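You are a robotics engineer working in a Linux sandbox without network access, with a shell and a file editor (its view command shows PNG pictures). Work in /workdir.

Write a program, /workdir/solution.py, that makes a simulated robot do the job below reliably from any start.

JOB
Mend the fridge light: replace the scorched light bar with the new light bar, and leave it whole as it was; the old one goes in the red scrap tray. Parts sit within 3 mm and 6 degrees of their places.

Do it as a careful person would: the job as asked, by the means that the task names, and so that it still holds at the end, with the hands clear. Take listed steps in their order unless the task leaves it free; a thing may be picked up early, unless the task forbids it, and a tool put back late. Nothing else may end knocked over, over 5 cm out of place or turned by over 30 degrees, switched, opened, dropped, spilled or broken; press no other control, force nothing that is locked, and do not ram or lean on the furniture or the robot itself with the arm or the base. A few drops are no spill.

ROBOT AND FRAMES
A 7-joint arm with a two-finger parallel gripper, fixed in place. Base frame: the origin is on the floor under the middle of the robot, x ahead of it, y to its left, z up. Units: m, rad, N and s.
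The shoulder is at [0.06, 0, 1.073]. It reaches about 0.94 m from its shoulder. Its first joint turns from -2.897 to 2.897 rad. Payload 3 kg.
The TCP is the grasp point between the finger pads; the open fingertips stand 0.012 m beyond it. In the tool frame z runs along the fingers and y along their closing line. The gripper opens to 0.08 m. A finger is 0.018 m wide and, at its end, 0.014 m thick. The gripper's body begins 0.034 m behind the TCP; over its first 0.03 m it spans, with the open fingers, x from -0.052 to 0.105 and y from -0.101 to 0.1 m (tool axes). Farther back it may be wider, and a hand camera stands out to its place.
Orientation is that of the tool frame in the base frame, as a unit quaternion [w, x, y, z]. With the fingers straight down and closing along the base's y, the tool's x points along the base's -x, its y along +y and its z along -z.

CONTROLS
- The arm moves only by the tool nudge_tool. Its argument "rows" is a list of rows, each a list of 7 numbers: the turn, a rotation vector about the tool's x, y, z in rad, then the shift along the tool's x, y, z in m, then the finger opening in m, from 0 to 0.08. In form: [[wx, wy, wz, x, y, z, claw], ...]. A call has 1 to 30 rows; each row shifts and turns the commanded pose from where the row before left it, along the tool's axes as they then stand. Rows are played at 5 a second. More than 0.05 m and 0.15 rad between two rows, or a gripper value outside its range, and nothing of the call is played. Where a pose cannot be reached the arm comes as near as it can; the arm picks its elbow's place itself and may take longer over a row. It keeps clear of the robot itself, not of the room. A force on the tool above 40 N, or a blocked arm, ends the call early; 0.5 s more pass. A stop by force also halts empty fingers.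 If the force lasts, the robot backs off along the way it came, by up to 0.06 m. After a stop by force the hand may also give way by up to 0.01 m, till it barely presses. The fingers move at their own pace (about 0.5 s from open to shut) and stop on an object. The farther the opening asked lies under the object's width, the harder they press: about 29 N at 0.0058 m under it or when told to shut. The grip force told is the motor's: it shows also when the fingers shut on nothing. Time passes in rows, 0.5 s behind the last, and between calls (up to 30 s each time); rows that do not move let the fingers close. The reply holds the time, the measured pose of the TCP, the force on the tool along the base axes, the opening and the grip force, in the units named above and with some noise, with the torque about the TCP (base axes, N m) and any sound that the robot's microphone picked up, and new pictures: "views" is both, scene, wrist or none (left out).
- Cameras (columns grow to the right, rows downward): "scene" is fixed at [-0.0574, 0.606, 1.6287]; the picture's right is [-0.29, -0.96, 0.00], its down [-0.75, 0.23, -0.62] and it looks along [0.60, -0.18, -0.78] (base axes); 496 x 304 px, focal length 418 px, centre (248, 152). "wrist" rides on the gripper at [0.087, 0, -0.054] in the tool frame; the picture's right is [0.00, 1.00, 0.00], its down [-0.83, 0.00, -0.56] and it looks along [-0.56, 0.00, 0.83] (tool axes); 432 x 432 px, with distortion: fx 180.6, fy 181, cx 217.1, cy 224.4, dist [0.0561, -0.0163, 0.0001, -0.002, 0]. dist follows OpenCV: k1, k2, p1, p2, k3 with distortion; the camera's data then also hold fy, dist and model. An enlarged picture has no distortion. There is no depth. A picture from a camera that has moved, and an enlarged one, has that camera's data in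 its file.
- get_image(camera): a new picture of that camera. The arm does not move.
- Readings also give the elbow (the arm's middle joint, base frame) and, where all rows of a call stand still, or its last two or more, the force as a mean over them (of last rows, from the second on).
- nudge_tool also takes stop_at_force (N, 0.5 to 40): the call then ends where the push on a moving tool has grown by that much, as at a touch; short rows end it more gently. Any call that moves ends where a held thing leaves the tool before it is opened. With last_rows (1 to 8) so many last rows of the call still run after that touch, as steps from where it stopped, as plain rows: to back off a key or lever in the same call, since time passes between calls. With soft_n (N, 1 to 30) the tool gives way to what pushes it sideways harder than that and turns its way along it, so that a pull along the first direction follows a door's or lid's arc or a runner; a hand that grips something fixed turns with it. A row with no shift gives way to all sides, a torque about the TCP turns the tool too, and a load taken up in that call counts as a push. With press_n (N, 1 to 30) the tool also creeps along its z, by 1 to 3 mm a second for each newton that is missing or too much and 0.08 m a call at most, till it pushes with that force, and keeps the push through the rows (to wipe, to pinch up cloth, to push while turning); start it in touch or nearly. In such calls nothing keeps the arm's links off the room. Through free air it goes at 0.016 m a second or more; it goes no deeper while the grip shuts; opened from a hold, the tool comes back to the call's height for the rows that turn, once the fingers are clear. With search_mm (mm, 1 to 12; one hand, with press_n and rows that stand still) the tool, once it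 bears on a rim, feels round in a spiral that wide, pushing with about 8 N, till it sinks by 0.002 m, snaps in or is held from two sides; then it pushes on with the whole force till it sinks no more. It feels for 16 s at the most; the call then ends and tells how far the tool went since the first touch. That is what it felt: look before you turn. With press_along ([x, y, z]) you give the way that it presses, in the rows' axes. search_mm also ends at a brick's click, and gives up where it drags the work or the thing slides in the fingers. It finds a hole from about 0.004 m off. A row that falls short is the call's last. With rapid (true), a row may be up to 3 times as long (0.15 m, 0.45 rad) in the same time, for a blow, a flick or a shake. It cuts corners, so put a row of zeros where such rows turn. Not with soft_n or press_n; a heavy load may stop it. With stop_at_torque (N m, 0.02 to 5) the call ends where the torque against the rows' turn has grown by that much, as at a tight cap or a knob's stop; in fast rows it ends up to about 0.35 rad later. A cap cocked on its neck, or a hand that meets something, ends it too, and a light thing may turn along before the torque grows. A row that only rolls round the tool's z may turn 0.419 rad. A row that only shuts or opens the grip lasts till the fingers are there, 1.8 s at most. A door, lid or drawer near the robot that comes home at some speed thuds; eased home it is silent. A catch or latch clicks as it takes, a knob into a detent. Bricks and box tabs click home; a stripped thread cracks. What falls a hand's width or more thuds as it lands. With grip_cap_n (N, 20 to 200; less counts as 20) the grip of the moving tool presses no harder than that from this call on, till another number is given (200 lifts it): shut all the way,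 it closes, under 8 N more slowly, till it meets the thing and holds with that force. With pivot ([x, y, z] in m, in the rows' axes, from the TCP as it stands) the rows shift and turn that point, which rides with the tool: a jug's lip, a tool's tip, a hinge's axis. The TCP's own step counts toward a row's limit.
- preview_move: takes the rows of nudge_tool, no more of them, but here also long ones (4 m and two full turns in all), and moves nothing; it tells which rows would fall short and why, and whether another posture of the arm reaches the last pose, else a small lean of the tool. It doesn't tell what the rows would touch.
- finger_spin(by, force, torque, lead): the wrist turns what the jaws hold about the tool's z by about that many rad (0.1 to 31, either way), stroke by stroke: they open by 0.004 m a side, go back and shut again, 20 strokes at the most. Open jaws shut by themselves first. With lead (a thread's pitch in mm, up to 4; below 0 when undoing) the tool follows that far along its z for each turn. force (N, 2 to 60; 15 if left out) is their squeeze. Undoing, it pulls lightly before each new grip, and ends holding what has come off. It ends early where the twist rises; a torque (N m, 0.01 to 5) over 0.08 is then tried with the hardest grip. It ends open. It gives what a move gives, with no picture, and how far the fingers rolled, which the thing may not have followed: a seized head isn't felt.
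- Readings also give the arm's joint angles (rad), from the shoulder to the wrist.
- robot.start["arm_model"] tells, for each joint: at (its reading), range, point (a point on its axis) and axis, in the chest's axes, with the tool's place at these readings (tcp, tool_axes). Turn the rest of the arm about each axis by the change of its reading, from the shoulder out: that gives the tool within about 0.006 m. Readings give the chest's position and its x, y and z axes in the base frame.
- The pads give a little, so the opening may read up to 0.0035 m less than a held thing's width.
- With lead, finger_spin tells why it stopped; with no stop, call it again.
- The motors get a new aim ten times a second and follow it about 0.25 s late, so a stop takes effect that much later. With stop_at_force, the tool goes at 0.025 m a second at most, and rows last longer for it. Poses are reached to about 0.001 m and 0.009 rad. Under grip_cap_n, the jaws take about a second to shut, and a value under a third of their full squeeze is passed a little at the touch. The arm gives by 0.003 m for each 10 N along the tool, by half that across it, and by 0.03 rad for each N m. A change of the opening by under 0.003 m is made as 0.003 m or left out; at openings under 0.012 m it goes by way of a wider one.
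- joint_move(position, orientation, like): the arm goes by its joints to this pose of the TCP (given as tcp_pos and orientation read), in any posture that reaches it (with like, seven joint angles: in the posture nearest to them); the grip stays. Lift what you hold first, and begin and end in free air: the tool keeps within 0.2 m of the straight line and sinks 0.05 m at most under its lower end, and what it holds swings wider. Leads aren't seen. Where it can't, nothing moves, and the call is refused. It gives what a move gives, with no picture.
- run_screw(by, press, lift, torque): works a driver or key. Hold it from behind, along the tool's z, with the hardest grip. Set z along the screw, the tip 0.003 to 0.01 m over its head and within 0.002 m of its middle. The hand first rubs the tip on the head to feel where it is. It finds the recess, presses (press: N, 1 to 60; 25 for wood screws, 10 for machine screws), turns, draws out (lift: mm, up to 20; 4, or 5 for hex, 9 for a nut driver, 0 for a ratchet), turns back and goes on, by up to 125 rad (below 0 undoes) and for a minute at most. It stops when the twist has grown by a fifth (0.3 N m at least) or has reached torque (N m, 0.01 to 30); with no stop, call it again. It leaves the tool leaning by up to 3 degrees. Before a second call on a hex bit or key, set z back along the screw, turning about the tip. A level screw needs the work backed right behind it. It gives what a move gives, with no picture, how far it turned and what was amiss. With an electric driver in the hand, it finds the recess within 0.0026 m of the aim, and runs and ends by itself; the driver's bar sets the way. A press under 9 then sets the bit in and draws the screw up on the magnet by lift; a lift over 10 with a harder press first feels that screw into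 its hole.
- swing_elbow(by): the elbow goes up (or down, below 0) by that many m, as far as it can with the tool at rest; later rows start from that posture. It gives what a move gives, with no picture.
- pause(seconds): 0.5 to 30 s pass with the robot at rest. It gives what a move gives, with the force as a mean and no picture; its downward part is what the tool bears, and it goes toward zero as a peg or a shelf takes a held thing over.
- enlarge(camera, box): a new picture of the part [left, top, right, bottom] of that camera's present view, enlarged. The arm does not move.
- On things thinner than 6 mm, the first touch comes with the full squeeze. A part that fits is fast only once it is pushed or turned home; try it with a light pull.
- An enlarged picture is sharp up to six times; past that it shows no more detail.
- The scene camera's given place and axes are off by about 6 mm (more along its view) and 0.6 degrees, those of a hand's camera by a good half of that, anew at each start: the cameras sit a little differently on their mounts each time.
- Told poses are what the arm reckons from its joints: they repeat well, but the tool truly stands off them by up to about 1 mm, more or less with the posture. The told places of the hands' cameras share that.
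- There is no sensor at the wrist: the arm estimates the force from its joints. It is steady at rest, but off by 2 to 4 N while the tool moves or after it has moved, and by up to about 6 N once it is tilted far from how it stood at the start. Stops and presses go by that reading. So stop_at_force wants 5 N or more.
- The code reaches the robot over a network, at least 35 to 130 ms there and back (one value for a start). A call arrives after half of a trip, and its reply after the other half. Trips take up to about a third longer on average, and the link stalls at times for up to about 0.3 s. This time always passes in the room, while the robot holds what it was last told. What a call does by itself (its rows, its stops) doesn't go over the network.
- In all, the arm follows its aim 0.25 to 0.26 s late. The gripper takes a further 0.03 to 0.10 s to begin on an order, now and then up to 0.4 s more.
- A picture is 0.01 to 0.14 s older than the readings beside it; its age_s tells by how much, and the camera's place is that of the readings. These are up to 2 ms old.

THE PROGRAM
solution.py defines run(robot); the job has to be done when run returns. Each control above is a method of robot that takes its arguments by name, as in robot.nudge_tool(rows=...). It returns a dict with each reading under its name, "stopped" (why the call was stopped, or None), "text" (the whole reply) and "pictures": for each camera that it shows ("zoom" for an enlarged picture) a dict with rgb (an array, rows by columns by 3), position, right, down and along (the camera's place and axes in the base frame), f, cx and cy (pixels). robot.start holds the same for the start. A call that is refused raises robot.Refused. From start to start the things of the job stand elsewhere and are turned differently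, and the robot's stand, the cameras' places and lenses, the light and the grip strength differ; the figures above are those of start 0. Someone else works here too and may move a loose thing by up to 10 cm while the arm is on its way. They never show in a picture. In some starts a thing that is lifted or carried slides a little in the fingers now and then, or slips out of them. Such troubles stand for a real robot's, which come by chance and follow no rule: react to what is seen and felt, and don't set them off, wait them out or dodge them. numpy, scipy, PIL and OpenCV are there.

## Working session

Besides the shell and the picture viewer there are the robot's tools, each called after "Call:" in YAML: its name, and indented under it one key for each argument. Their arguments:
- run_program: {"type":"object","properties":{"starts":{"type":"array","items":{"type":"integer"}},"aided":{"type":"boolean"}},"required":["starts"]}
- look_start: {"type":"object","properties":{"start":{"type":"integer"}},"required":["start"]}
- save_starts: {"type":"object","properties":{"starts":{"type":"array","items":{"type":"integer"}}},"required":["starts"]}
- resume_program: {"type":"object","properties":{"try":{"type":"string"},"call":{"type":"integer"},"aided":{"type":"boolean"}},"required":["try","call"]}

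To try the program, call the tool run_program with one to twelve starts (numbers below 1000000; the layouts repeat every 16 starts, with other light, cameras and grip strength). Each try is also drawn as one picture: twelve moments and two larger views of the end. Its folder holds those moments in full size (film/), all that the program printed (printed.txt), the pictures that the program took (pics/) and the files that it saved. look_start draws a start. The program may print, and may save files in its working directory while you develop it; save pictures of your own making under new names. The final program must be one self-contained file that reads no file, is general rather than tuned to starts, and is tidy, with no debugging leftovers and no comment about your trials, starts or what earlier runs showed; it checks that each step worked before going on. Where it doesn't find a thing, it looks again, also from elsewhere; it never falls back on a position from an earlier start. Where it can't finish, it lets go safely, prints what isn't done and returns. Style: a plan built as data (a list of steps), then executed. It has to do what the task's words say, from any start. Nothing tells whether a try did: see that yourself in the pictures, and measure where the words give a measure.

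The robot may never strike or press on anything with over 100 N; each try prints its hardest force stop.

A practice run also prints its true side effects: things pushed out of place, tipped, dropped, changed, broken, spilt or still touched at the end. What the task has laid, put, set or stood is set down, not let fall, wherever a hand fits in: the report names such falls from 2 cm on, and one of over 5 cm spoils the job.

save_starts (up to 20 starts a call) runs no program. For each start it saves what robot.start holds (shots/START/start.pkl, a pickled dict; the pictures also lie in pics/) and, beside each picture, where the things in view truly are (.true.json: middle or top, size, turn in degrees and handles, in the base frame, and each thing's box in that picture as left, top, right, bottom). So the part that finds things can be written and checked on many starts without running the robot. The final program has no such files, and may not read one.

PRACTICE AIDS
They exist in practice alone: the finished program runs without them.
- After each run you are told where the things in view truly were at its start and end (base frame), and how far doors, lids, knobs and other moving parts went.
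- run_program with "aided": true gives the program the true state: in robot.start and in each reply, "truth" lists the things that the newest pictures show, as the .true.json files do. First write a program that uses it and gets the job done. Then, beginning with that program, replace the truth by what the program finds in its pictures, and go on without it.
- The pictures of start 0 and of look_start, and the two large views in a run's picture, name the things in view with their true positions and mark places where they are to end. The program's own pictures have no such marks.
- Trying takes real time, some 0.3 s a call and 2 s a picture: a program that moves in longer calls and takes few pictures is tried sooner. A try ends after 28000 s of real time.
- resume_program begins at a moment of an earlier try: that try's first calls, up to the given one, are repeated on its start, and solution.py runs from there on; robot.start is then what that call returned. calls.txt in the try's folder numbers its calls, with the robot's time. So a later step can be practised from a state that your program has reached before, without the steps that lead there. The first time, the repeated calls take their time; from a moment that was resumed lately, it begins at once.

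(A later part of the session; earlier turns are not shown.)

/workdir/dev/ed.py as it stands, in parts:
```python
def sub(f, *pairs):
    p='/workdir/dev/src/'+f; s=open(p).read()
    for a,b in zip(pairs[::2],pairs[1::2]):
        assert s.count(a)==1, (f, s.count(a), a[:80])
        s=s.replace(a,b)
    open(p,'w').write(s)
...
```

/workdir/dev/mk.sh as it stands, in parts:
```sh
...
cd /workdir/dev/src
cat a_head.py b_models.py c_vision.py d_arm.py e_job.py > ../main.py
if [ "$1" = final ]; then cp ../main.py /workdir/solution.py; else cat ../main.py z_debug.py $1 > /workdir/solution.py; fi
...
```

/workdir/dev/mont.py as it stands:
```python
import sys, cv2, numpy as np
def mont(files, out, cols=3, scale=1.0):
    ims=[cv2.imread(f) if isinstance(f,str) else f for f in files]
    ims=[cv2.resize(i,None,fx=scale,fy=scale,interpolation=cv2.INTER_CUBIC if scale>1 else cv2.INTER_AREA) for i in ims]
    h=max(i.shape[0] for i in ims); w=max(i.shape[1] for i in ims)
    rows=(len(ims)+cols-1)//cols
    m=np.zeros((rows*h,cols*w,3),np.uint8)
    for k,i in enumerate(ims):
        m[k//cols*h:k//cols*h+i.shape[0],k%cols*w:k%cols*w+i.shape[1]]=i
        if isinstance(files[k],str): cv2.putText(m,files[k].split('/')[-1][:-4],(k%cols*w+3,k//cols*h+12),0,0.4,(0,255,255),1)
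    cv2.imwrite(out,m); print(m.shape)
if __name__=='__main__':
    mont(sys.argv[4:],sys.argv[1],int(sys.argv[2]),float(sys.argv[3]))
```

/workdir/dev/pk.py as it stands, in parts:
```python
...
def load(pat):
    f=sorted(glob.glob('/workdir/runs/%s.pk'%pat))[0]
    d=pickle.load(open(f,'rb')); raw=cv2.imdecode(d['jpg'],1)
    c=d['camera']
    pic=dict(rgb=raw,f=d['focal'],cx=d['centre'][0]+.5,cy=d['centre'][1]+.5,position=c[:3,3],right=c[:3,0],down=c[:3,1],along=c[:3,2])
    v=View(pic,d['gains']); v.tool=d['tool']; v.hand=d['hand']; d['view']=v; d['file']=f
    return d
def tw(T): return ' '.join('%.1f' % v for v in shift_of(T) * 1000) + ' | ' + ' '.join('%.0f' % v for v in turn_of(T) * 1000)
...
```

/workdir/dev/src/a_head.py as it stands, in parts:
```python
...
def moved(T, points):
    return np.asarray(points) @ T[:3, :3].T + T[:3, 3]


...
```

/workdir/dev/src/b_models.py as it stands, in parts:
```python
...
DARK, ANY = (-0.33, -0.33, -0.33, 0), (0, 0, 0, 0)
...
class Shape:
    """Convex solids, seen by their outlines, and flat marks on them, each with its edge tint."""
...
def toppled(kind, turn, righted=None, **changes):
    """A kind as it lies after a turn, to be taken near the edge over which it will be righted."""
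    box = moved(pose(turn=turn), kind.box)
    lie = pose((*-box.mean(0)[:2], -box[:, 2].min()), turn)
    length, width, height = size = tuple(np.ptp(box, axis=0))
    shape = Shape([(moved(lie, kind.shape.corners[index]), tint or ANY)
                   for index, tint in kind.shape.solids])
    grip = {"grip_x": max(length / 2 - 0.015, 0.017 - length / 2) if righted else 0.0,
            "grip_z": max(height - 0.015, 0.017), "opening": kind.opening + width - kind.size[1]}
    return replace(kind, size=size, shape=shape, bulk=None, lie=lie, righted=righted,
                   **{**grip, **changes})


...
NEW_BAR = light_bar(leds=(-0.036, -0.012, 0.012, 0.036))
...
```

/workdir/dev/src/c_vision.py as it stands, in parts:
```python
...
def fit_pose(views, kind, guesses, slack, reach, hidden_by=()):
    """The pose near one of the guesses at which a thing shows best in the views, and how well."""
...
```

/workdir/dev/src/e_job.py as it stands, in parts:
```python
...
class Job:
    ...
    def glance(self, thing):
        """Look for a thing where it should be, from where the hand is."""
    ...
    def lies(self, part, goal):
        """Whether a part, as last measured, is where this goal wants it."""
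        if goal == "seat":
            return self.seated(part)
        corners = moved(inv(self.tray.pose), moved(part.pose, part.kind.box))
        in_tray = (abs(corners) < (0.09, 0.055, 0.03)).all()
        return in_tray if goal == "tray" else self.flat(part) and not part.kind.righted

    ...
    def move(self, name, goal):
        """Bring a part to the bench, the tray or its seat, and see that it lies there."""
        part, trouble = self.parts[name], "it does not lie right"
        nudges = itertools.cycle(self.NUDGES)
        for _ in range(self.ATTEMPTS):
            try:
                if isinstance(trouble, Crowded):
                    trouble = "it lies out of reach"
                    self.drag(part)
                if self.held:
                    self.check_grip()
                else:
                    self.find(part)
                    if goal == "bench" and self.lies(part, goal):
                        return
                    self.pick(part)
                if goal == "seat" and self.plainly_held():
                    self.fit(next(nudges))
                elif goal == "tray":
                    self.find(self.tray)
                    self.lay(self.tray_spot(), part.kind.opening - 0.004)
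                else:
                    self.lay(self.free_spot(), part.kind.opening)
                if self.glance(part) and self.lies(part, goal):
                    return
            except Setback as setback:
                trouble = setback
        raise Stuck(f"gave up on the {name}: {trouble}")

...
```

```bash
cd /workdir && cat dev/src/z_debug.py dev/src/x_flip.py dev/src/x_drop.py dev/drop.sh dev/lg.py
```

```text
# ================================================================ DEV ONLY
import time as _time, pickle as _pickle, traceback as _tb, os as _os, sys as _sys
np.set_printoptions(precision=2, suppress=True, linewidth=220)
_D = dict(n=0, job=None, cmd=None, last=None, t0=_time.process_time(), pic=0)
def _log(*a):
    with open('log.txt', 'a') as f: print(*a, file=f)
def _tw(T): return ' '.join('%.1f' % v for v in shift_of(T) * 1000) + ' | ' + ' '.join('%.0f' % v for v in turn_of(T) * 1000)
def _rel(T):
    j = _D['job']
    return T if j is None or j.jig.pose is None else inv(j.jig.pose) @ T
class _Robot:
    def __init__(s, r): s._r = r; s.start = r.start; s.Refused = r.Refused
    def __getattr__(s, name):
        def call(**kw):
            _D['n'] += 1
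            r = getattr(s._r, name)(**kw)
            if r.get('truth'): _D['truth'] = r['truth']
            if 'heard' in r.get('text', '') and not _D.get('keys'): _D['keys'] = 1; _log('KEYS', list(r), r.get('heard'))
            if name == 'enlarge':
                _D['pic'] += 1
                _log('  #%d pic %s' % (_D['n'], kw['box']), *[(t['name'], t['centre'], t['yaw'], t['tilt']) for t in r.get('truth') or [] if t['name'] not in ('leaflet', 'red scrap tray')])
            elif 'tcp_pos' in r:
                known = ('t:','tcp_pos','orientation','force','wrist_torque','width','grip_force','joint','elbow','chest','pictures','truth','stopped in','stops so far','joints allow','mean force')
                w, x, y, z = r['orientation']; at = pose(r['tcp_pos'], Rotation.from_quat([x, y, z, w]).as_rotvec())
                goal = _D['job'].arm.aim
                for row in kw.get('rows', []): goal = goal @ pose(row[3:6], row[:3])
                opts = {k: v for k, v in kw.items() if k not in ('rows', 'grip_cap_n')}
                _log('  #%d t%.1f n%d' % (_D['n'], r['t'], len(kw.get('rows', []))), opts or '', 'at', _tw(_rel(at) @ DOWN), ' err', _tw(inv(goal @ DOWN) @ at @ DOWN), ' F', r['force'], 'w%.1f/%.0f g%.0f q7 %.2f' % (r['width'] * 1000, kw['rows'][-1][6] * 1000 if 'rows' in kw else -1, r['grip_force'], r['joint angles'][6]), (r['stopped'] or '')[:60].replace('the force on the tool changed by as much as', 'touch'), [x for x in r['text'].split('\n') if not x.startswith(known)] or '')
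            return r
        return call
def _draw(view, shape, Tcam, screens, name):
    im = np.clip(view.rgb, 0, 255).astype(np.uint8)[:, :, ::-1].copy()
    try:
        c = moved(Tcam, shape.corners)
        i, j, t, normal, tint = edge_samples(view, shape, c, screens)
        at = view.pixels(c[i] + t * (c[j] - c[i]))
        if len(i):
            off, found = nearest_edges(view, at, normal, tint, 2.0)
            for a, o, g in zip(at, off, found):
                cv2.circle(im, tuple((a * 16).astype(int).tolist()), 12, (0, 255, 0) if g and abs(o) < 1.3 else (0, 0, 255) if g else (255, 0, 255), -1, cv2.LINE_AA, 4)
    except Exception as e: _log('draw', repr(e))
    _os.makedirs('fit', exist_ok=True)
    cv2.imwrite('fit/%s.jpg' % name, im, [cv2.IMWRITE_JPEG_QUALITY, 88])
_vi = View.__init__
def _v(self, picture, *a): _vi(self, picture, *a); self.raw = picture['rgb']
View.__init__ = _v
_fit_pose = fit_pose
def _kname(kind):
    own = [k for k, v in globals().items() if v is kind and k.isupper()]
    if own: return own[0]
    return _kname(kind.postures[0]) + {0: '_END', 1: '_SIDE', 2: '_BACK'}[int(abs(kind.lie[:3, 2]).argmax())]
def _vd(view): return dict(jpg=cv2.imencode('.png', view.raw)[1], gains=_D['job'].eye.gains, camera=view.camera, tool=view.tool, hand=view.hand, focal=view.focal, centre=view.centre)
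def fit_pose(views, kind, guess, slack, reach, hidden_by=()):
    T, sup = _fit_pose(views, kind, guess, slack, reach, hidden_by); view = views[-1]
    name = _kname(kind); guess = np.reshape(guess, (-1, 4, 4))[0]
    _log('    fit %s sup %.2f  at %s  moved %s' % (name, sup, _tw(_rel(T)), _tw(inv(guess) @ T)))
    _D['k'] = _D.get('k', 0) + 1
    tag = '%03d_%d_%s' % (_D['n'], _D['k'], name)
    _draw(view, kind.shape, inv(view.camera) @ T, view.screens(hidden_by), tag)
    _pickle.dump(dict(jpg=cv2.imencode('.png', view.raw)[1], n=_D['n'], name=name, gains=_D['job'].eye.gains, camera=view.camera, tool=view.tool, hand=view.hand, focal=view.focal, centre=view.centre, guess=guess, slack=slack, reach=reach, hidden=hidden_by, T=T, sup=sup, jig=_D['job'].jig.pose, more=[_vd(v) for v in views[:-1]], truth=_D.get('truth'), middle=_D.get('middle')), open('fit/%s.pk' % tag, 'wb'))
    return T, sup
_scour = scour
def scour(views, kind, middle):
    t = _time.process_time(); _D['middle'] = middle; r = _scour(views, kind, middle); _log('    scour %.1f s' % (_time.process_time() - t)); return r
_matches = Chart.matches
def _m(self, sketch, turns, count=4):
    r = _matches(self, sketch, turns, count); _log('    matches', sketch[0][0], np.array(r).round(3).tolist()); return r
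Chart.matches = _m
def _wrap(cls, name):
    f = getattr(cls, name)
    def g(self, *a, **k):
        _log(name, *[getattr(x, 'name', x) for x in a if isinstance(x, (str, Thing))], '(cpu %.1f)' % (_time.process_time() - _D['t0']))
        try: r = f(self, *a, **k)
        except (Setback, Stuck) as e:
            if not hasattr(e, 'told'): e.told = 1; _log('!!', type(e).__name__, e); _D.setdefault('ev', []).append(str(e))
            raise
        if name == 'calibrate': _log('   correction', _tw(self.eye.correction), 'jig', _tw(self.jig.pose))
        if name in ('inspect_grip', 'pick'): _log('   grip', _tw(inv(self.grip) @ DOWN))
        return r
    setattr(cls, name, g)
for _n in ('move', 'hunt', 'calibrate', 'pick', 'lay', 'fit', 'inspect_grip', 'withdraw', 'find', 'drag'): _wrap(Job, _n)
_init = Job.__init__
def _i(self, robot): _init(self, robot); _D['job'] = self
Job.__init__ = _i
_run = run
def run(robot):
    try: _run(_Robot(robot))
    except Exception: _log(_tb.format_exc()); print(_tb.format_exc()[-600:])
    print('calls', _D['n'], 'pics', _D['pic'], _D.get('ev', ''))

# ---- turn parts over on purpose, then let the job find out
_move0 = Job.move
_done = set()
def _flipmove(self, name, goal):
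    part = self.parts[name]
    if goal == 'seat' and name in ('new bar', 'reflector') and name not in _done:
        _done.add(name); up = part.kind
        self.find(part); part.kind = up.postures[1]
        _log('FLIPPING', name)
        m = self.measure; self.measure = lambda thing, *a, **k: True if thing is part else m(thing, *a, **k)
        for k in range(2):
            self.find(part); self.pick(part); self.lay(self.free_spot(), part.kind.opening); self.glance(part)
        del self.measure
        part.lost = True; _log('DROP', name, 'flipped')
    return _move0(self, name, goal)
Job.move = _flipmove

# ---- simulated slips
_rng = np.random.default_rng(int(abs(hash(str(_time.time()))) % 1e9))
_P = dict(p=1.0, most=1, who=None)
_D['drops'] = {}
_pick0 = Job.pick
def _pick(self, part):
    _D['doom'] = None
    
    if _rng.random() < _P['p'] and _D['drops'].get(part.name, 0) < _P['most'] and (not _P['who'] or any(w in part.name for w in _P['who'].split())):
        _D['doom'] = [int(_rng.choice([0, 0, 1, 2, 2, 3, 3, 4, 5])), part.pose[2, 3]]
    return _pick0(self, part)
Job.pick = _pick
_ga = _Robot.__getattr__
def _ga2(s, name):
    call = _ga(s, name)
    if name != 'nudge_tool': return call
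    def f(**kw):
        j, doom = _D['job'], _D.get('doom')
        if not (j.held and doom) or set(kw) - {'rows', 'grip_cap_n'}: return call(**kw)
        T = j.arm.aim; rows = kw['rows']
        for k, row in enumerate(rows):
            T = T @ pose(row[3:6], row[:3])
            if (T @ j.grip)[2, 3] - doom[1] > 0.02 and any(abs(v) > 1e-4 for v in row[:6]):
                doom[0] -= 1
                if doom[0] < 0: break
        else: return call(**kw)
        _D['doom'] = None; _D['drops'][j.held.name] = _D['drops'].get(j.held.name, 0) + 1
        _log('DROP', j.held.name, _tw(_rel(T @ j.grip)))
        w = min(0.08, j.held.kind.size[1] + 0.012)
        rows = rows[:k] + [r[:6] + [w] for r in rows[k:k + 2]] + [[0] * 6 + [w]]
        call(**{**kw, 'rows': rows})
        r = dict(call(rows=[[0.0] * 7] * 3, grip_cap_n=40)); r['stopped'] = 'stopped in row 1: the held thing left the tool'
        return r
    return f
_Robot.__getattr__ = _ga2
#!/bin/bash
# drop.sh p most who
cd /workdir; (cat dev/src/x_drop.py; echo "_P.update(p=$1, most=$2, who='$3')") > dev/src/x_run.py; dev/mk.sh x_run.py
import sys,re,glob
# condensed log: lg.py run [from] [to] [v]
f=glob.glob('/workdir/runs/%s*/log.txt'%sys.argv[1])[0]
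a=int(sys.argv[2]) if len(sys.argv)>2 else 0; b=int(sys.argv[3]) if len(sys.argv)>3 else 99999; v=len(sys.argv)>4
n=0
for l in open(f):
    l=l.rstrip(); m=re.match(r'  #(\d+) ',l)
    if m: n=int(m.group(1))
    if not a<=n<=b: continue
    if ' pic [' in l:
        if v and sys.argv[4]=='t': print(l)
        continue
    if m and not v and not ('stopped' in l or 'heard' in l or 'press' in l or "['" in l): continue
    l=re.sub(r"\{'stop_at_force': (\d+)\}",r'saf\1',l); l=re.sub(r' \(cpu [\d.]+\)','',l); l=re.sub(r' q7 \S+','',l); l=re.sub(r' err .*? F ',' F ',l)
    l=re.sub(r'stopped in row (\d+): touch.*?( \[|$)',r'TOUCH\2',l)
    if not v and re.match(r'(find|inspect_grip|    fit JIG)',l): continue
    print(l[:200])
```

Call:
run_program:
  starts: [0]
  aided: true

```text
start 0: the program ran to its end; ended at 394 s after 192 calls; force stops 0; side effects: none; picture: runs/021_start0/film.png
truly, at the start (base frame, m): new light bar middle [0.74, 0.565, 0.746], turned 85.0 degrees; reflector middle [0.414, 0.626, 0.792], turned -45.0 degrees; diffuser middle [0.414, 0.626, 0.802], turned -45.0 degrees; push clip middle [0.374, 0.665, 0.804], turned -45.0 degrees; push clip middle [0.453, 0.586, 0.804], turned -45.0 degrees; light cover middle [0.414, 0.626, 0.795], turned -45.0 degrees; red scrap tray top [0.502, 0.373, 0.744], turned -63.0 degrees; scrap tray middle [0.502, 0.373, 0.752], turned -63.0 degrees
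truly, at the end (base frame, m): new light bar middle [0.165, 0.642, 0.806], turned -135.0 degrees; reflector middle [0.671, 0.37, 0.746], turned -45.0 degrees; diffuser middle [0.203, 0.696, 0.746], turned -45.0 degrees; push clip middle [0.591, 0.467, 0.747], turned -45.0 degrees; push clip middle [0.556, 0.52, 0.747], turned -44.0 degrees; light cover middle [0.317, 0.529, 0.761], turned -45.0 degrees; scorched light bar middle [0.504, 0.373, 0.75], turned -63.0 degrees; red scrap tray top [0.503, 0.373, 0.744], turned -63.0 degrees; scrap tray middle [0.503, 0.373, 0.752], turned -63.0 degrees; leaflet middle [0.581, 0.82, 0.873], turned -32.0 degrees
Stopped: could not find the new bar.
Not done: set the new bar on the pins; put the reflector back; push the second clip home; push the first clip home; put the diffuser back; snap the cover on.
calls 192 pics 65 ['could not find the new bar']
```

```bash
cd /workdir && grep -n "FLIPPING\|DROP\|KEYS" runs/021_start0/log.txt | cut -c1-400; python3 dev/lg.py 021_start0 125 192 v | cut -c1-210 | head -150
```

```text
42:KEYS ['stopped', 'text', 't', 'tcp_pos', 'orientation', 'force', 'wrist_torque', 'width', 'grip_force', 'joint angles', 'elbow', "joints allow a turn about the tool's z of", 'chest position', 'chest axes', 'heard', 'truth', 'pictures'] pop
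197:FLIPPING new bar
235:DROP new bar flipped
  #125 t233.7 n1  at -114.1 -163.0 169.3 | 3 870 -0  F [-3.4, -2.4, -1.6] w37.7/38 g0
find new bar
  #127 t237.3 n15  at -136.5 -162.9 169.5 | 2 -797 1  F [0.1, 1.1, 1.7] w37.7/38 g0
pick new bar
  #129 t238.6 n3  at -136.4 -163.0 169.3 | 2 -797 1  F [0.1, 1.0, 1.7] w37.7/38 g0
  #130 t241.3 n11 saf6 at -136.3 -163.1 116.9 | 2 -797 1  F [-0.5, 1.0, 1.7] w37.7/38 g0
  #131 t243.1 n5  at -136.3 -163.2 117.1 | -5 -800 3  F [-0.5, 0.1, 2.1] w23.7/0 g29
  #132 t244.4 n4  at -136.1 -162.3 169.8 | -4 -797 4  F [-1.2, 0.1, 0.1] w23.7/0 g29
   grip 11.4 -0.1 117.1 | -1223 -0 -2894
lay
  #133 t251.8 n30  at 163.7 17.4 184.7 | 393 131 -2486  F [-1.4, -0.4, 0.8] w23.7/0 g29
  #134 t255.3 n15  at 239.0 61.7 90.1 | 917 1 -3003  F [-1.0, 0.4, 0.5] w23.7/0 g29
  #135 t257.9 n10 saf6 at 239.0 62.3 43.5 | 917 1 -3003  F [-0.6, 0.3, 1.3] w23.7/0 g29
  #136 t259.8 n7 saf6 at 239.3 62.6 30.9 | 928 -1 -3000  F [0.0, 0.5, 1.5] w23.7/0 g29
  #137 t261.0 n2  at 239.3 62.6 30.9 | 928 -1 -3000  F [-0.1, 0.6, 0.8] w37.7/38 g0
  #138 t262.1 n3  at 238.7 62.3 69.9 | 924 -2 -3001  F [-0.4, 0.1, 0.1] w37.7/38 g0
  #139 t262.9 n1  at 239.2 62.0 89.5 | 924 -2 -3001  F [-2.0, 1.1, 2.0] w37.7/38 g0
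DROP new bar flipped
move new bar seat
find new bar
hunt
  #141 t268.3 n24  at 275.6 -36.7 360.8 | 189 166 -1691  F [0.0, -0.6, 1.6] w79.9/80 g0
    matches white [[0.567, 0.539, 0.734, -0.561]]
    matches white [[0.688, 0.664, 0.467, 2.4], [0.396, 0.674, 0.37, 2.4], [0.201, 0.369, 0.687, 1.2], [0.175, 0.452, 0.582, 1.4]]
    fit NEW_BAR sup 0.35  at 287.9 63.2 -0.1 | -0 -0 3141  moved 1.7 1.2 -0.1 | -0 0 -42
    fit NEW_BAR_BACK sup 1.00  at 287.9 63.3 -0.1 | -0 0 3141  moved 1.7 1.2 -0.1 | 0 0 -42
  #144 t278.4 n30  at 236.2 63.4 69.1 | 2 -497 -2  F [-2.2, 0.4, 0.8] w38.4/38 g0
    fit NEW_BAR sup 0.50  at 287.3 62.5 0.1 | 0 -0 -3141  moved 0.6 0.7 0.2 | 0 0 1
    fit NEW_BAR_BACK sup 1.00  at 287.3 62.6 0.0 | -0 0 3142  moved 0.6 0.6 0.2 | 0 0 0
pick new bar
  #146 t279.9 n3  at 236.2 63.4 69.2 | 2 -497 -2  F [-2.1, 0.4, 0.8] w38.4/38 g0
  #147 t282.6 n11 saf6 at 236.1 62.5 16.1 | 2 -497 -2  F [-0.3, 0.6, 2.6] w38.4/38 g0
  #148 t284.4 n5  at 236.2 62.6 16.2 | 2 -497 -2  F [-0.2, 0.6, 2.5] w23.7/0 g29
  #149 t285.7 n4  at 235.9 62.5 68.8 | -3 -500 -0  F [-0.6, 0.2, 0.5] w23.7/0 g29
   grip 51.1 -0.1 16.2 | 773 -0 3045
lay
  #150 t293.2 n30  at -159.9 -153.8 184.5 | -2 1006 1  F [-2.3, -3.2, -2.0] w23.7/0 g29
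  #151 t294.8 n5  at -177.4 -163.5 168.4 | -5 1075 -0  F [-2.5, -1.7, -1.7] w23.7/0 g29
  #152 t297.3 n10 saf6 at -177.3 -163.2 122.1 | -5 1075 -0  F [-3.7, -1.9, -0.8] w23.7/0 g28
  #153 t298.9 n7 saf6 at -177.6 -163.2 118.0 | -3 1075 -2  F [-2.0, -2.4, 0.2] w23.7/0 g29 stopped in row 5: the force on the tool changed by as much a
  #154 t300.1 n2  at -177.6 -163.1 118.1 | -3 1075 -2  F [-2.1, -2.0, -0.4] w37.7/38 g0
  #155 t301.2 n3  at -176.8 -163.2 158.0 | -4 1073 -2  F [-4.5, -2.4, -2.0] w37.7/38 g0
  #156 t302.0 n1  at -176.9 -163.2 168.7 | -5 1075 -0  F [-3.7, -2.1, -2.7] w37.7/38 g0
    fit NEW_BAR_END sup 0.00  at -188.1 -164.0 -0.0 | 0 -1 3141  moved 0.3 0.6 -0.0 | -1 -0 -0
find new bar
hunt
  #158 t307.1 n22  at -129.5 -245.2 359.8 | 106 206 -942  F [-0.3, -0.5, -0.8] w79.9/80 g0
    matches white [[0.584, 0.489, 0.767, -0.612]]
    matches white [[0.328, 0.205, 0.698, 2.3], [0.256, 0.175, 0.695, 1.4], [0.186, 0.483, 0.583, 0.8], [0.179, 0.358, 0.673, 0.4]]
    fit NEW_BAR sup 0.06  at -220.5 -120.5 0.0 | 0 -0 2217  moved 0.5 3.0 0.0 | 0 -0 33
    fit NEW_BAR_BACK sup 0.15  at -222.9 -121.8 0.0 | 0 0 2269  moved 0.9 5.7 0.0 | 0 0 85
    fit NEW_BAR_SIDE sup 0.08  at -217.3 -117.4 -0.0 | -0 -0 2068  moved 1.2 -1.3 0.0 | -0 0 -116
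    fit NEW_BAR sup 0.00  at 79.6 18.0 -0.0 | 0 0 1583  moved 0.0 0.0 0.0 | 0 0 -0
    fit NEW_BAR_BACK sup 0.00  at 79.6 18.0 -0.0 | 0 0 1583  moved 0.0 0.0 0.0 | 0 0 -0
    fit NEW_BAR_SIDE sup 0.00  at 79.6 18.0 -0.0 | 0 0 1583  moved 0.0 0.0 0.0 | 0 0 -0
    fit NEW_BAR sup 0.03  at -68.9 -2.0 -0.0 | -0 0 1192  moved 5.4 -1.6 0.0 | 0 0 9
    fit NEW_BAR_BACK sup 0.00  at -71.9 -6.6 -0.0 | 0 0 1186  moved 0.0 -0.6 -0.0 | 0 -0 3
    fit NEW_BAR_SIDE sup 0.04  at -73.3 -14.1 -0.0 | 0 -0 1164  moved -7.5 -2.2 -0.0 | 0 -0 -19
  #164 t313.9 n10  at -306.6 -274.0 300.2 | 78 207 -698  F [-1.7, -0.1, 1.8] w79.9/80 g0
    matches white [[0.076, 0.047, 1.171, 0.787]]
    matches white [[0.315, 0.218, 0.675, 0.5], [0.24, 0.19, 0.71, 2.5], [0.19, 0.213, 0.7, 3.1], [0.175, 0.198, 0.703, 1.9]]
    scour 4.2 s
    fit NEW_BAR sup 0.13  at -279.1 -232.4 37.8 | 211 2428 -1814  moved -279.1 -232.4 3.8 | 211 2428 -1814
    fit NEW_BAR_BACK sup 0.11  at -270.4 -243.7 -12.2 | -143 1870 2357  moved -270.4 -243.7 -46.2 | -143 1870 2357
    fit NEW_BAR_SIDE sup 0.02  at -215.9 -258.0 39.0 | -1272 152 177  moved -215.9 -258.0 5.0 | -1272 152 177
  #167 t330.9 n11  at -45.0 -86.7 299.5 | 131 190 -1193  F [-0.3, -0.8, 0.6] w79.9/80 g0
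    matches white [[0.905, 0.529, 0.74, -0.562]]
    fit LEAFLET sup 0.71  at 5.5 165.4 0.0 | -0 -0 231  moved 4.3 1.8 0.0 | -0 -0 10
    matches white [[0.556, 0.125, 0.685, 2.3], [0.302, 0.218, 0.685, 2.4], [0.198, 0.458, 0.573, 1.3], [0.195, 0.36, 0.67, 0.3]]
    fit NEW_BAR sup 0.05  at -247.6 -165.0 -0.0 | -0 -0 -3121  moved 1.3 3.5 -0.0 | 0 -0 79
    fit NEW_BAR_BACK sup 0.17  at -247.6 -165.0 -0.0 | -0 -0 -3121  moved 1.3 3.5 -0.0 | 0 -0 79
    fit NEW_BAR_SIDE sup 0.16  at -247.6 -169.9 -0.0 | 0 0 3  moved 1.0 8.4 0.0 | 0 -0 -3080
    fit NEW_BAR sup 0.00  at 68.9 -6.7 -0.0 | 0 0 2083  moved 0.0 -0.0 0.0 | 0 0 -0
    fit NEW_BAR_BACK sup 0.00  at 68.9 -6.7 -0.0 | 0 0 2083  moved 0.0 -0.0 0.0 | 0 0 -0
    fit NEW_BAR_SIDE sup 0.00  at 68.9 -6.7 -0.0 | 0 0 2083  moved 0.0 -0.0 0.0 | 0 0 -0
    fit NEW_BAR sup 0.00  at -77.1 -1.7 0.0 | -0 0 1047  moved 0.3 9.4 0.0 | -0 0 -36
    fit NEW_BAR_BACK sup 0.00  at -69.0 -6.4 -0.0 | 0 0 1083  moved 0.0 -0.0 0.0 | 0 0 0
    fit NEW_BAR_SIDE sup 0.00  at -69.0 -6.4 -0.0 | 0 0 1083  moved 0.0 -0.0 0.0 | 0 0 0
    scour 3.9 s
    fit NEW_BAR sup 0.05  at -188.9 -125.8 12.1 | -255 1394 2590  moved -188.9 -125.8 -21.9 | -255 1394 2590
    fit NEW_BAR_BACK sup 0.02  at -213.4 -120.9 -4.4 | 78 -1498 -2596  moved -213.4 -120.9 -38.4 | 78 -1498 -2596
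    fit NEW_BAR_SIDE sup 0.05  at -196.9 -84.2 -10.4 | -880 -224 -234  moved -196.9 -84.2 -44.4 | -880 -224 -234
  #173 t348.1 n11  at -71.4 -325.6 329.7 | 100 206 -945  F [-0.1, -0.4, 1.3] w79.9/80 g0
    matches white [[0.842, 0.531, 0.743, -0.559]]
    fit LEAFLET sup 0.80  at 4.7 166.0 0.0 | 0 -0 232  moved 4.0 -0.9 0.0 | 0 -0 8
    matches white [[0.346, 0.195, 0.718, 2.1], [0.287, 0.185, 0.75, 1.5], [0.199, 0.22, 0.688, 2.7], [0.182, 0.178, 0.695, 1.2]]
    fit NEW_BAR sup 0.07  at -248.2 -77.4 -0.0 | -0 -0 2142  moved -4.0 1.8 -0.0 | -0 0 -141
    fit NEW_BAR_BACK sup 0.17  at -248.3 -77.4 -0.0 | -0 -0 2143  moved -4.0 1.9 0.0 | -0 0 -140
    fit NEW_BAR_SIDE sup 0.15  at -256.6 -52.5 0.0 | 0 0 -977  moved 20.3 -8.1 0.0 | -0 -0 3023
    fit NEW_BAR sup 0.04  at -215.9 -117.1 -0.0 | 0 0 2026  moved 0.3 -0.2 -0.0 | 0 -0 43
    fit NEW_BAR_BACK sup 0.20  at -221.7 -114.9 -0.0 | 0 0 2165  moved 4.6 4.2 0.0 | 0 0 182
    fit NEW_BAR_SIDE sup 0.19  at -218.3 -118.5 -0.0 | 0 -0 -1057  moved -0.1 2.6 -0.0 | -0 -0 -3040
    scour 4.0 s
    fit NEW_BAR sup 0.16  at 1.5 -2.3 33.9 | 22 16 40  moved 1.5 -2.3 -0.1 | 22 16 40
    fit NEW_BAR_BACK sup 0.08  at -39.1 -67.1 22.3 | -293 -1040 -2357  moved -39.1 -67.1 -11.7 | -293 -1040 -2357
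    fit NEW_BAR_SIDE sup 0.09  at -47.3 -53.8 25.3 | -75 296 145  moved -47.3 -53.8 -8.7 | -75 296 145
  #178 t363.1 n14  at -343.8 -556.4 381.0 | 28 222 -251  F [-0.7, 0.1, 0.9] w79.9/80 g0
    matches white [[0.017, 0.111, 0.454, 1.689]]
    matches white [[0.045, 0.188, 1.008, 1.6], [0.045, 0.165, 0.87, 1.6], [0.045, 0.203, 1.1, 1.6], [0.045, 0.133, 0.67, 1.6]]
    fit NEW_BAR sup 0.00  at -429.3 111.1 -0.0 | 0 0 2383  moved 0.0 0.0 0.0 | 0 0 -0
    fit NEW_BAR_BACK sup 0.00  at -429.3 111.1 -0.0 | 0 0 2383  moved 0.0 0.0 0.0 | 0 0 -0
    fit NEW_BAR_SIDE sup 0.00  at -429.3 111.1 -0.0 | 0 0 2383  moved 0.0 0.0 0.0 | 0 0 -0
    fit NEW_BAR sup 0.00  at -348.3 -2.2 -0.0 | 0 0 2383  moved 0.0 0.0 0.0 | 0 0 -0
    fit NEW_BAR_BACK sup 0.00  at -348.3 -2.2 -0.0 | 0 0 2383  moved 0.0 0.0 0.0 | 0 0 -0
    fit NEW_BAR_SIDE sup 0.00  at -348.3 -2.2 -0.0 | 0 0 2383  moved 0.0 0.0 0.0 | 0 0 -0
    fit NEW_BAR sup 0.00  at -484.0 187.2 -0.0 | 0 0 2383  moved -0.0 0.0 0.0 | 0 0 -0
    fit NEW_BAR_BACK sup 0.00  at -484.0 187.2 -0.0 | 0 0 2383  moved -0.0 0.0 0.0 | 0 0 -0
    fit NEW_BAR_SIDE sup 0.00  at -484.0 187.2 -0.0 | 0 0 2383  moved -0.0 0.0 0.0 | 0 0 -0
    fit NEW_BAR sup 0.00  at -230.2 -166.9 -0.0 | 0 0 2383  moved 0.0 0.0 0.0 | 0 0 -0
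    fit NEW_BAR_BACK sup 0.00  at -230.2 -166.9 -0.0 | 0 0 2383  moved 0.0 0.0 0.0 | 0 0 -0
    fit NEW_BAR_SIDE sup 0.00  at -230.2 -166.9 -0.0 | 0 0 2383  moved 0.0 0.0 0.0 | 0 0 -0
    scour 3.9 s
    fit NEW_BAR sup 0.26  at -274.4 -237.8 -16.5 | -119 1406 2569  moved -274.4 -237.8 -50.5 | -119 1406 2569
    fit NEW_BAR_BACK sup 0.28  at -337.1 -249.2 -1.5 | -6 -1404 -2805  moved -337.1 -249.2 -35.5 | -6 -1404 -2805
    fit NEW_BAR_SIDE sup 0.05  at -314.9 -271.5 21.8 | -228 1266 2658  moved -314.9 -271.5 -12.2 | -228 1266 2658
  #185 t381.5 n20  at 234.8 -143.5 379.1 | 179 167 -1640  F [0.8, 0.6, 0.6] w79.9/80 g0
    matches white [[0.873, 0.528, 0.743, -0.562]]
    fit LEAFLET sup 0.79  at -0.5 163.4 0.0 | -0 0 231  moved 0.7 -1.0 0.0 | -0 0 10
    matches white [[0.203, 0.365, 0.7, 0.8], [0.182, 0.365, 0.67, 0.2], [0.176, 0.453, 0.583, 1.4], [0.161, 0.368, 0.678, 1.4]]
    fit NEW_BAR sup 0.01  at -73.3 3.5 -0.0 | 0 -0 1651  moved -15.0 -13.1 -0.0 | 0 -0 68
    fit NEW_BAR_BACK sup 0.00  at -86.6 18.4 -0.0 | 0 0 1583  moved 0.0 0.0 0.0 | 0 0 -0
    fit NEW_BAR_SIDE sup 0.00  at -86.6 18.4 -0.0 | 0 0 1583  moved 0.0 0.0 0.0 | 0 0 -0
    fit NEW_BAR sup 0.00  at -71.4 1.4 0.0 | -0 0 955  moved 0.2 7.3 0.0 | -0 0 -28
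    fit NEW_BAR_BACK sup 0.00  at -65.4 -2.9 -0.0 | 0 0 983  moved 0.0 0.0 0.0 | 0 0 0
    fit NEW_BAR_SIDE sup 0.00  at -65.4 -2.9 -0.0 | 0 0 983  moved 0.0 0.0 0.0 | 0 0 0
    fit NEW_BAR sup 0.04  at 50.3 -5.0 -0.0 | -0 -0 2140  moved 3.1 7.7 0.0 | -0 0 -44
    fit NEW_BAR_BACK sup 0.00  at 58.3 -3.1 -0.0 | 0 0 2183  moved 0.0 0.0 0.0 | 0 0 -0
    fit NEW_BAR_SIDE sup 0.00  at 58.3 -3.1 -0.0 | 0 0 2183  moved 0.0 0.0 0.0 | 0 0 -0
    fit NEW_BAR sup 0.00  at -69.0 4.2 -0.0 | 0 0 2183  moved 0.0 -0.0 0.0 | 0 0 -0
    fit NEW_BAR_BACK sup 0.00  at -69.0 4.2 -0.0 | 0 0 2183  moved 0.0 -0.0 0.0 | 0 0 -0
    fit NEW_BAR_SIDE sup 0.00  at -69.0 4.2 -0.0 | 0 0 2183  moved 0.0 -0.0 0.0 | 0 0 -0
    scour 4.0 s
    fit NEW_BAR sup 0.00  at 0.0 -0.0 34.0 | -0 0 0  moved -0.0 0.0 0.0 | -0 0 0
    fit NEW_BAR_BACK sup 0.00  at 0.0 -0.0 34.0 | -0 0 0  moved -0.0 0.0 0.0 | -0 0 0
    fit NEW_BAR_SIDE sup 0.00  at 0.0 -0.0 34.0 | -0 0 0  moved -0.0 0.0 0.0 | -0 0 0
!! Stuck could not find the new bar
withdraw
  #192 t394.0 n10  at 26.6 -96.2 359.3 | 138 190 -1294  F [-0.5, 0.4, 0.8] w79.9/80 g0
```

View /workdir/runs/021_start0/film.png

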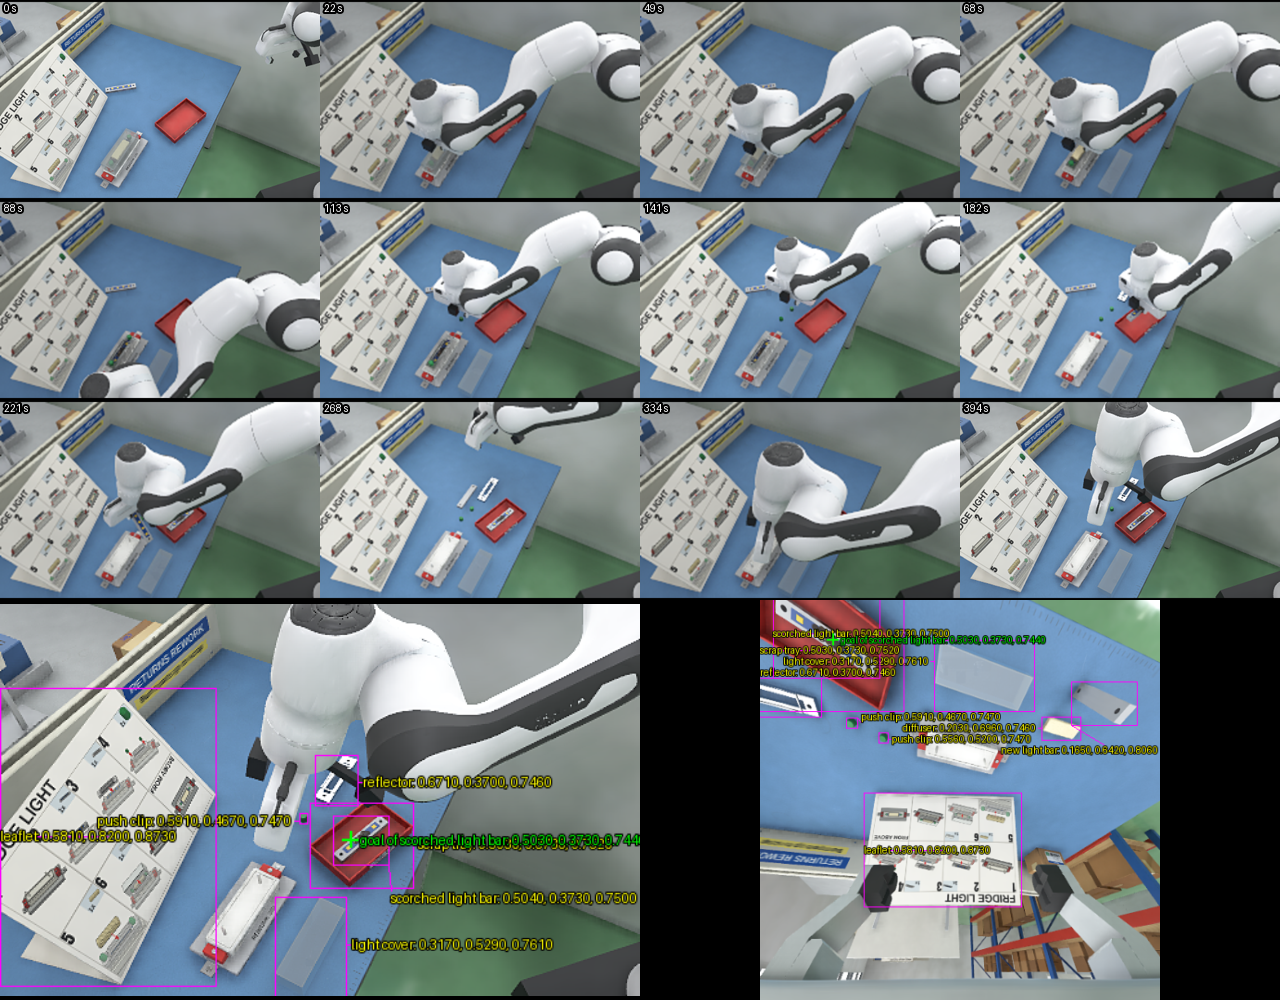

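```bash
cd /workdir && ls runs/021_start0/fit | grep -i "END\|BACK" | grep jpg | head -8; python3 dev/mont.py pics/m1.png 2 1 runs/021_start0/fit/157_*END.jpg runs/021_start0/fit/145_*BACK.jpg; cat dev/pk.py
```

```text
143_33_NEW_BAR_BACK.jpg
145_35_NEW_BAR_BACK.jpg
157_36_NEW_BAR_END.jpg
160_38_NEW_BAR_BACK.jpg
161_41_NEW_BAR_BACK.jpg
162_44_NEW_BAR_BACK.jpg
166_47_NEW_BAR_BACK.jpg
169_51_NEW_BAR_BACK.jpg
(432, 864, 3)
import sys,pickle,glob,cv2,numpy as np
sys.path.insert(0,'/workdir/dev')
import main as M
from main import *
def load(pat):
    f=sorted(glob.glob('/workdir/runs/%s.pk'%pat))[0]
    d=pickle.load(open(f,'rb')); raw=cv2.imdecode(d['jpg'],1)
    c=d['camera']
    pic=dict(rgb=raw,f=d['focal'],cx=d['centre'][0]+.5,cy=d['centre'][1]+.5,position=c[:3,3],right=c[:3,0],down=c[:3,1],along=c[:3,2])
    v=View(pic,d['gains']); v.tool=d['tool']; v.hand=d['hand']; d['view']=v; d['file']=f
    return d
def tw(T): return ' '.join('%.1f' % v for v in shift_of(T) * 1000) + ' | ' + ' '.join('%.0f' % v for v in turn_of(T) * 1000)
def draw(view, shape, T, hidden, s=2, dots=True):
    im=np.clip(view.rgb,0,255).astype(np.uint8)[:,:,::-1].copy()
    im=cv2.resize(im,None,fx=s,fy=s,interpolation=cv2.INTER_CUBIC)
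    if dots:
        c=moved(inv(view.camera)@T,shape.corners)
        i,j,t,normal,tint=edge_samples(view,shape,c,view.screens(hidden))
        at=view.pixels(c[i]+t*(c[j]-c[i]))
        if len(i):
            off,found=nearest_edges(view,at,normal,tint,2.0)
            for a,o,g in zip(at,off,found):
                cv2.circle(im,tuple(((a+.5)*s*16-8).astype(int).tolist()),20,(0,255,0) if g and abs(o)<1.3 else (0,0,255) if g else (255,0,255),-1,cv2.LINE_AA,4)
    return im
```

View /workdir/pics/m1.png

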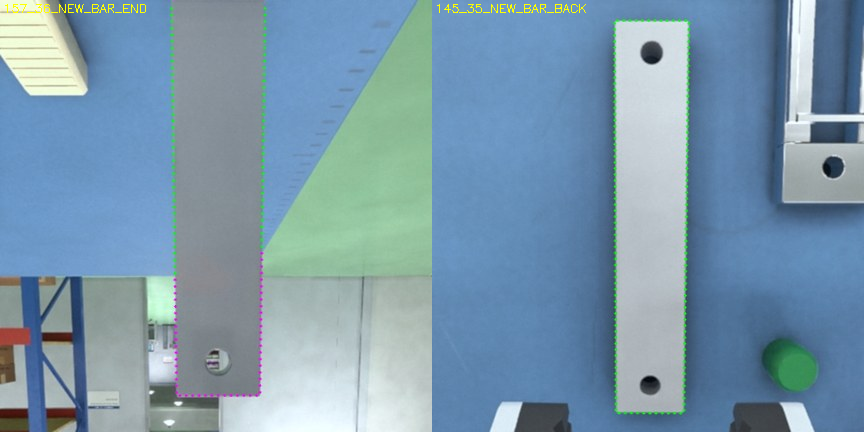

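```bash
cd /workdir && ls runs/021_start0/pics | grep png | tr '\n' ' ' | cut -c1-1500; python3 dev/lg.py 021_start0 110 128 v | cut -c1-200
```

```text
000_scene.png 000_wrist.png 002_zoom.png 003_zoom.png 005_zoom.png 007_zoom.png 010_zoom.png 012_zoom.png 019_zoom.png 020_zoom.png 021_zoom.png 025_zoom.png 034_zoom.png 041_zoom.png 043_zoom.png 053_zoom.png 060_zoom.png 062_zoom.png 072_zoom.png 079_zoom.png 081_zoom.png 090_zoom.png 097_zoom.png 099_zoom.png 108_zoom.png 114_zoom.png 117_zoom.png 125_zoom.png 127_zoom.png 133_zoom.png 136_zoom.png 139_zoom.png 154_zoom.png 156_zoom.png 169_zoom.png 172_zoom.png 173_zoom.png 175_zoom.png 189_zoom.png 191_zoom.png 192_zoom.png 193_zoom.png 194_zoom.png 195_zoom.png 197_zoom.png 198_zoom.png 201_zoom.png 202_zoom.png 204_zoom.png 205_zoom.png 206_zoom.png 208_zoom.png 209_zoom.png 210_zoom.png 211_zoom.png 214_zoom.png 215_zoom.png 216_zoom.png 217_zoom.png 218_zoom.png 219_zoom.png 222_zoom.png 223_zoom.png 224_zoom.png 225_zoom.png 226_zoom.png 227_zoom.png 
  #110 t196.9 n10  at 305.0 151.4 73.4 | 287 323 -840  F [-0.6, -1.7, -0.2] w50.4/50 g0
    fit NEW_BAR sup 1.00  at 274.4 188.0 0.1 | 3 -0 2263  moved -1.4 0.7 0.1 | 0 -2 2
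FLIPPING new bar
find new bar
  #112 t203.7 n30  at 300.6 109.8 74.0 | 733 -125 2643  F [-3.0, -1.6, -0.3] w38.4/38 g0
  #113 t206.0 n9  at 306.7 148.2 69.2 | 786 -365 2151  F [-1.5, -2.9, 0.4] w38.4/38 g0
pick new bar
  #115 t207.2 n3  at 306.7 148.2 69.3 | 786 -365 2151  F [-1.5, -3.0, 0.4] w38.4/38 g0
  #116 t210.0 n11 saf6 at 307.4 148.8 16.6 | 786 -366 2153  F [-0.2, -1.5, -0.7] w38.4/38 g0
  #117 t211.7 n5  at 307.5 148.7 16.5 | 786 -365 2151  F [-0.3, -1.7, -0.9] w23.7/0 g29
  #118 t213.2 n4  at 307.4 148.4 68.6 | 786 -365 2151  F [-1.3, -1.4, -1.5] w23.7/0 g29
   grip -51.4 0.1 16.5 | -0 -697 -0
lay
  #119 t221.0 n30  at 86.3 -13.9 184.5 | 117 79 -1915  F [-0.5, -1.5, 0.4] w23.7/0 g29
  #120 t226.6 n25  at -114.3 -163.2 169.3 | 4 873 2  F [-1.7, -2.0, -2.0] w23.7/0 g29
  #121 t229.1 n10 saf6 at -114.6 -162.8 122.0 | 4 873 2  F [-2.6, -1.5, -2.5] w23.7/0 g29
  #122 t230.7 n7 saf6 at -114.5 -162.9 117.3 | 4 873 2  F [-3.0, -2.5, -0.5] w23.7/0 g29 stopped in row 5: the force on the tool changed by as much a
  #123 t231.8 n2  at -114.5 -162.9 117.3 | 4 873 2  F [-3.0, -2.6, -0.5] w37.7/38 g0
  #124 t233.0 n3  at -113.9 -163.0 157.2 | 3 870 2  F [-2.3, -2.4, -0.6] w37.7/38 g0
  #125 t233.7 n1  at -114.1 -163.0 169.3 | 3 870 -0  F [-3.4, -2.4, -1.6] w37.7/38 g0
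find new bar
  #127 t237.3 n15  at -136.5 -162.9 169.5 | 2 -797 1  F [0.1, 1.1, 1.7] w37.7/38 g0
pick new bar
```

```bash
cd /workdir && python3 dev/mont.py pics/m1.png 3 1 runs/021_start0/pics/154_zoom.png runs/021_start0/pics/156_zoom.png runs/021_start0/pics/169_zoom.png
```

```text
(432, 1296, 3)
```

View /workdir/pics/m1.png

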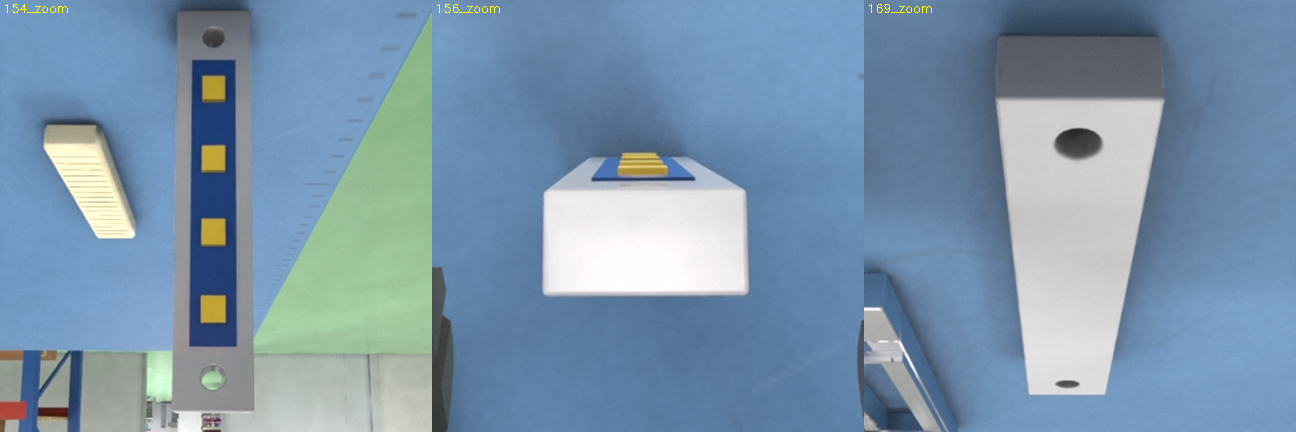

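```bash
cd /workdir && PYTHONPATH=dev python3 - <<'E'
from ed import *
sub('b_models.py','''    shape = Shape([(moved(lie, kind.shape.corners[index]), tint or ANY)
                   for index, tint in kind.shape.solids])
''','''    low = height < 0.05  # else it may show against the room instead of the bench
    shape = Shape([(moved(lie, kind.shape.corners[index]), tint if tint and low else ANY)
                   for index, tint in kind.shape.solids])
''')
sub('e_job.py','''                if self.glance(part) and self.lies(part, goal):
                    return
''','''                if not part.kind.righted and self.glance(part) and self.lies(part, goal):
                    return
''')
E
dev/mk.sh x_flip.py && cd dev && python3 - <<'E'
from pk import *
d=load('021_start0/fit/157_*')
k=NEW_BAR.postures[1].righted
T,s=fit_pose([d['view']],k,[d['guess']],d['slack'],d['reach'],d['hidden']);print(s,tw(inv(d['guess'])@T))
E
```

```text
1373 dev/main.py
0.9633343404652901 -0.5 0.2 0.2 | -1 -0 -89
```

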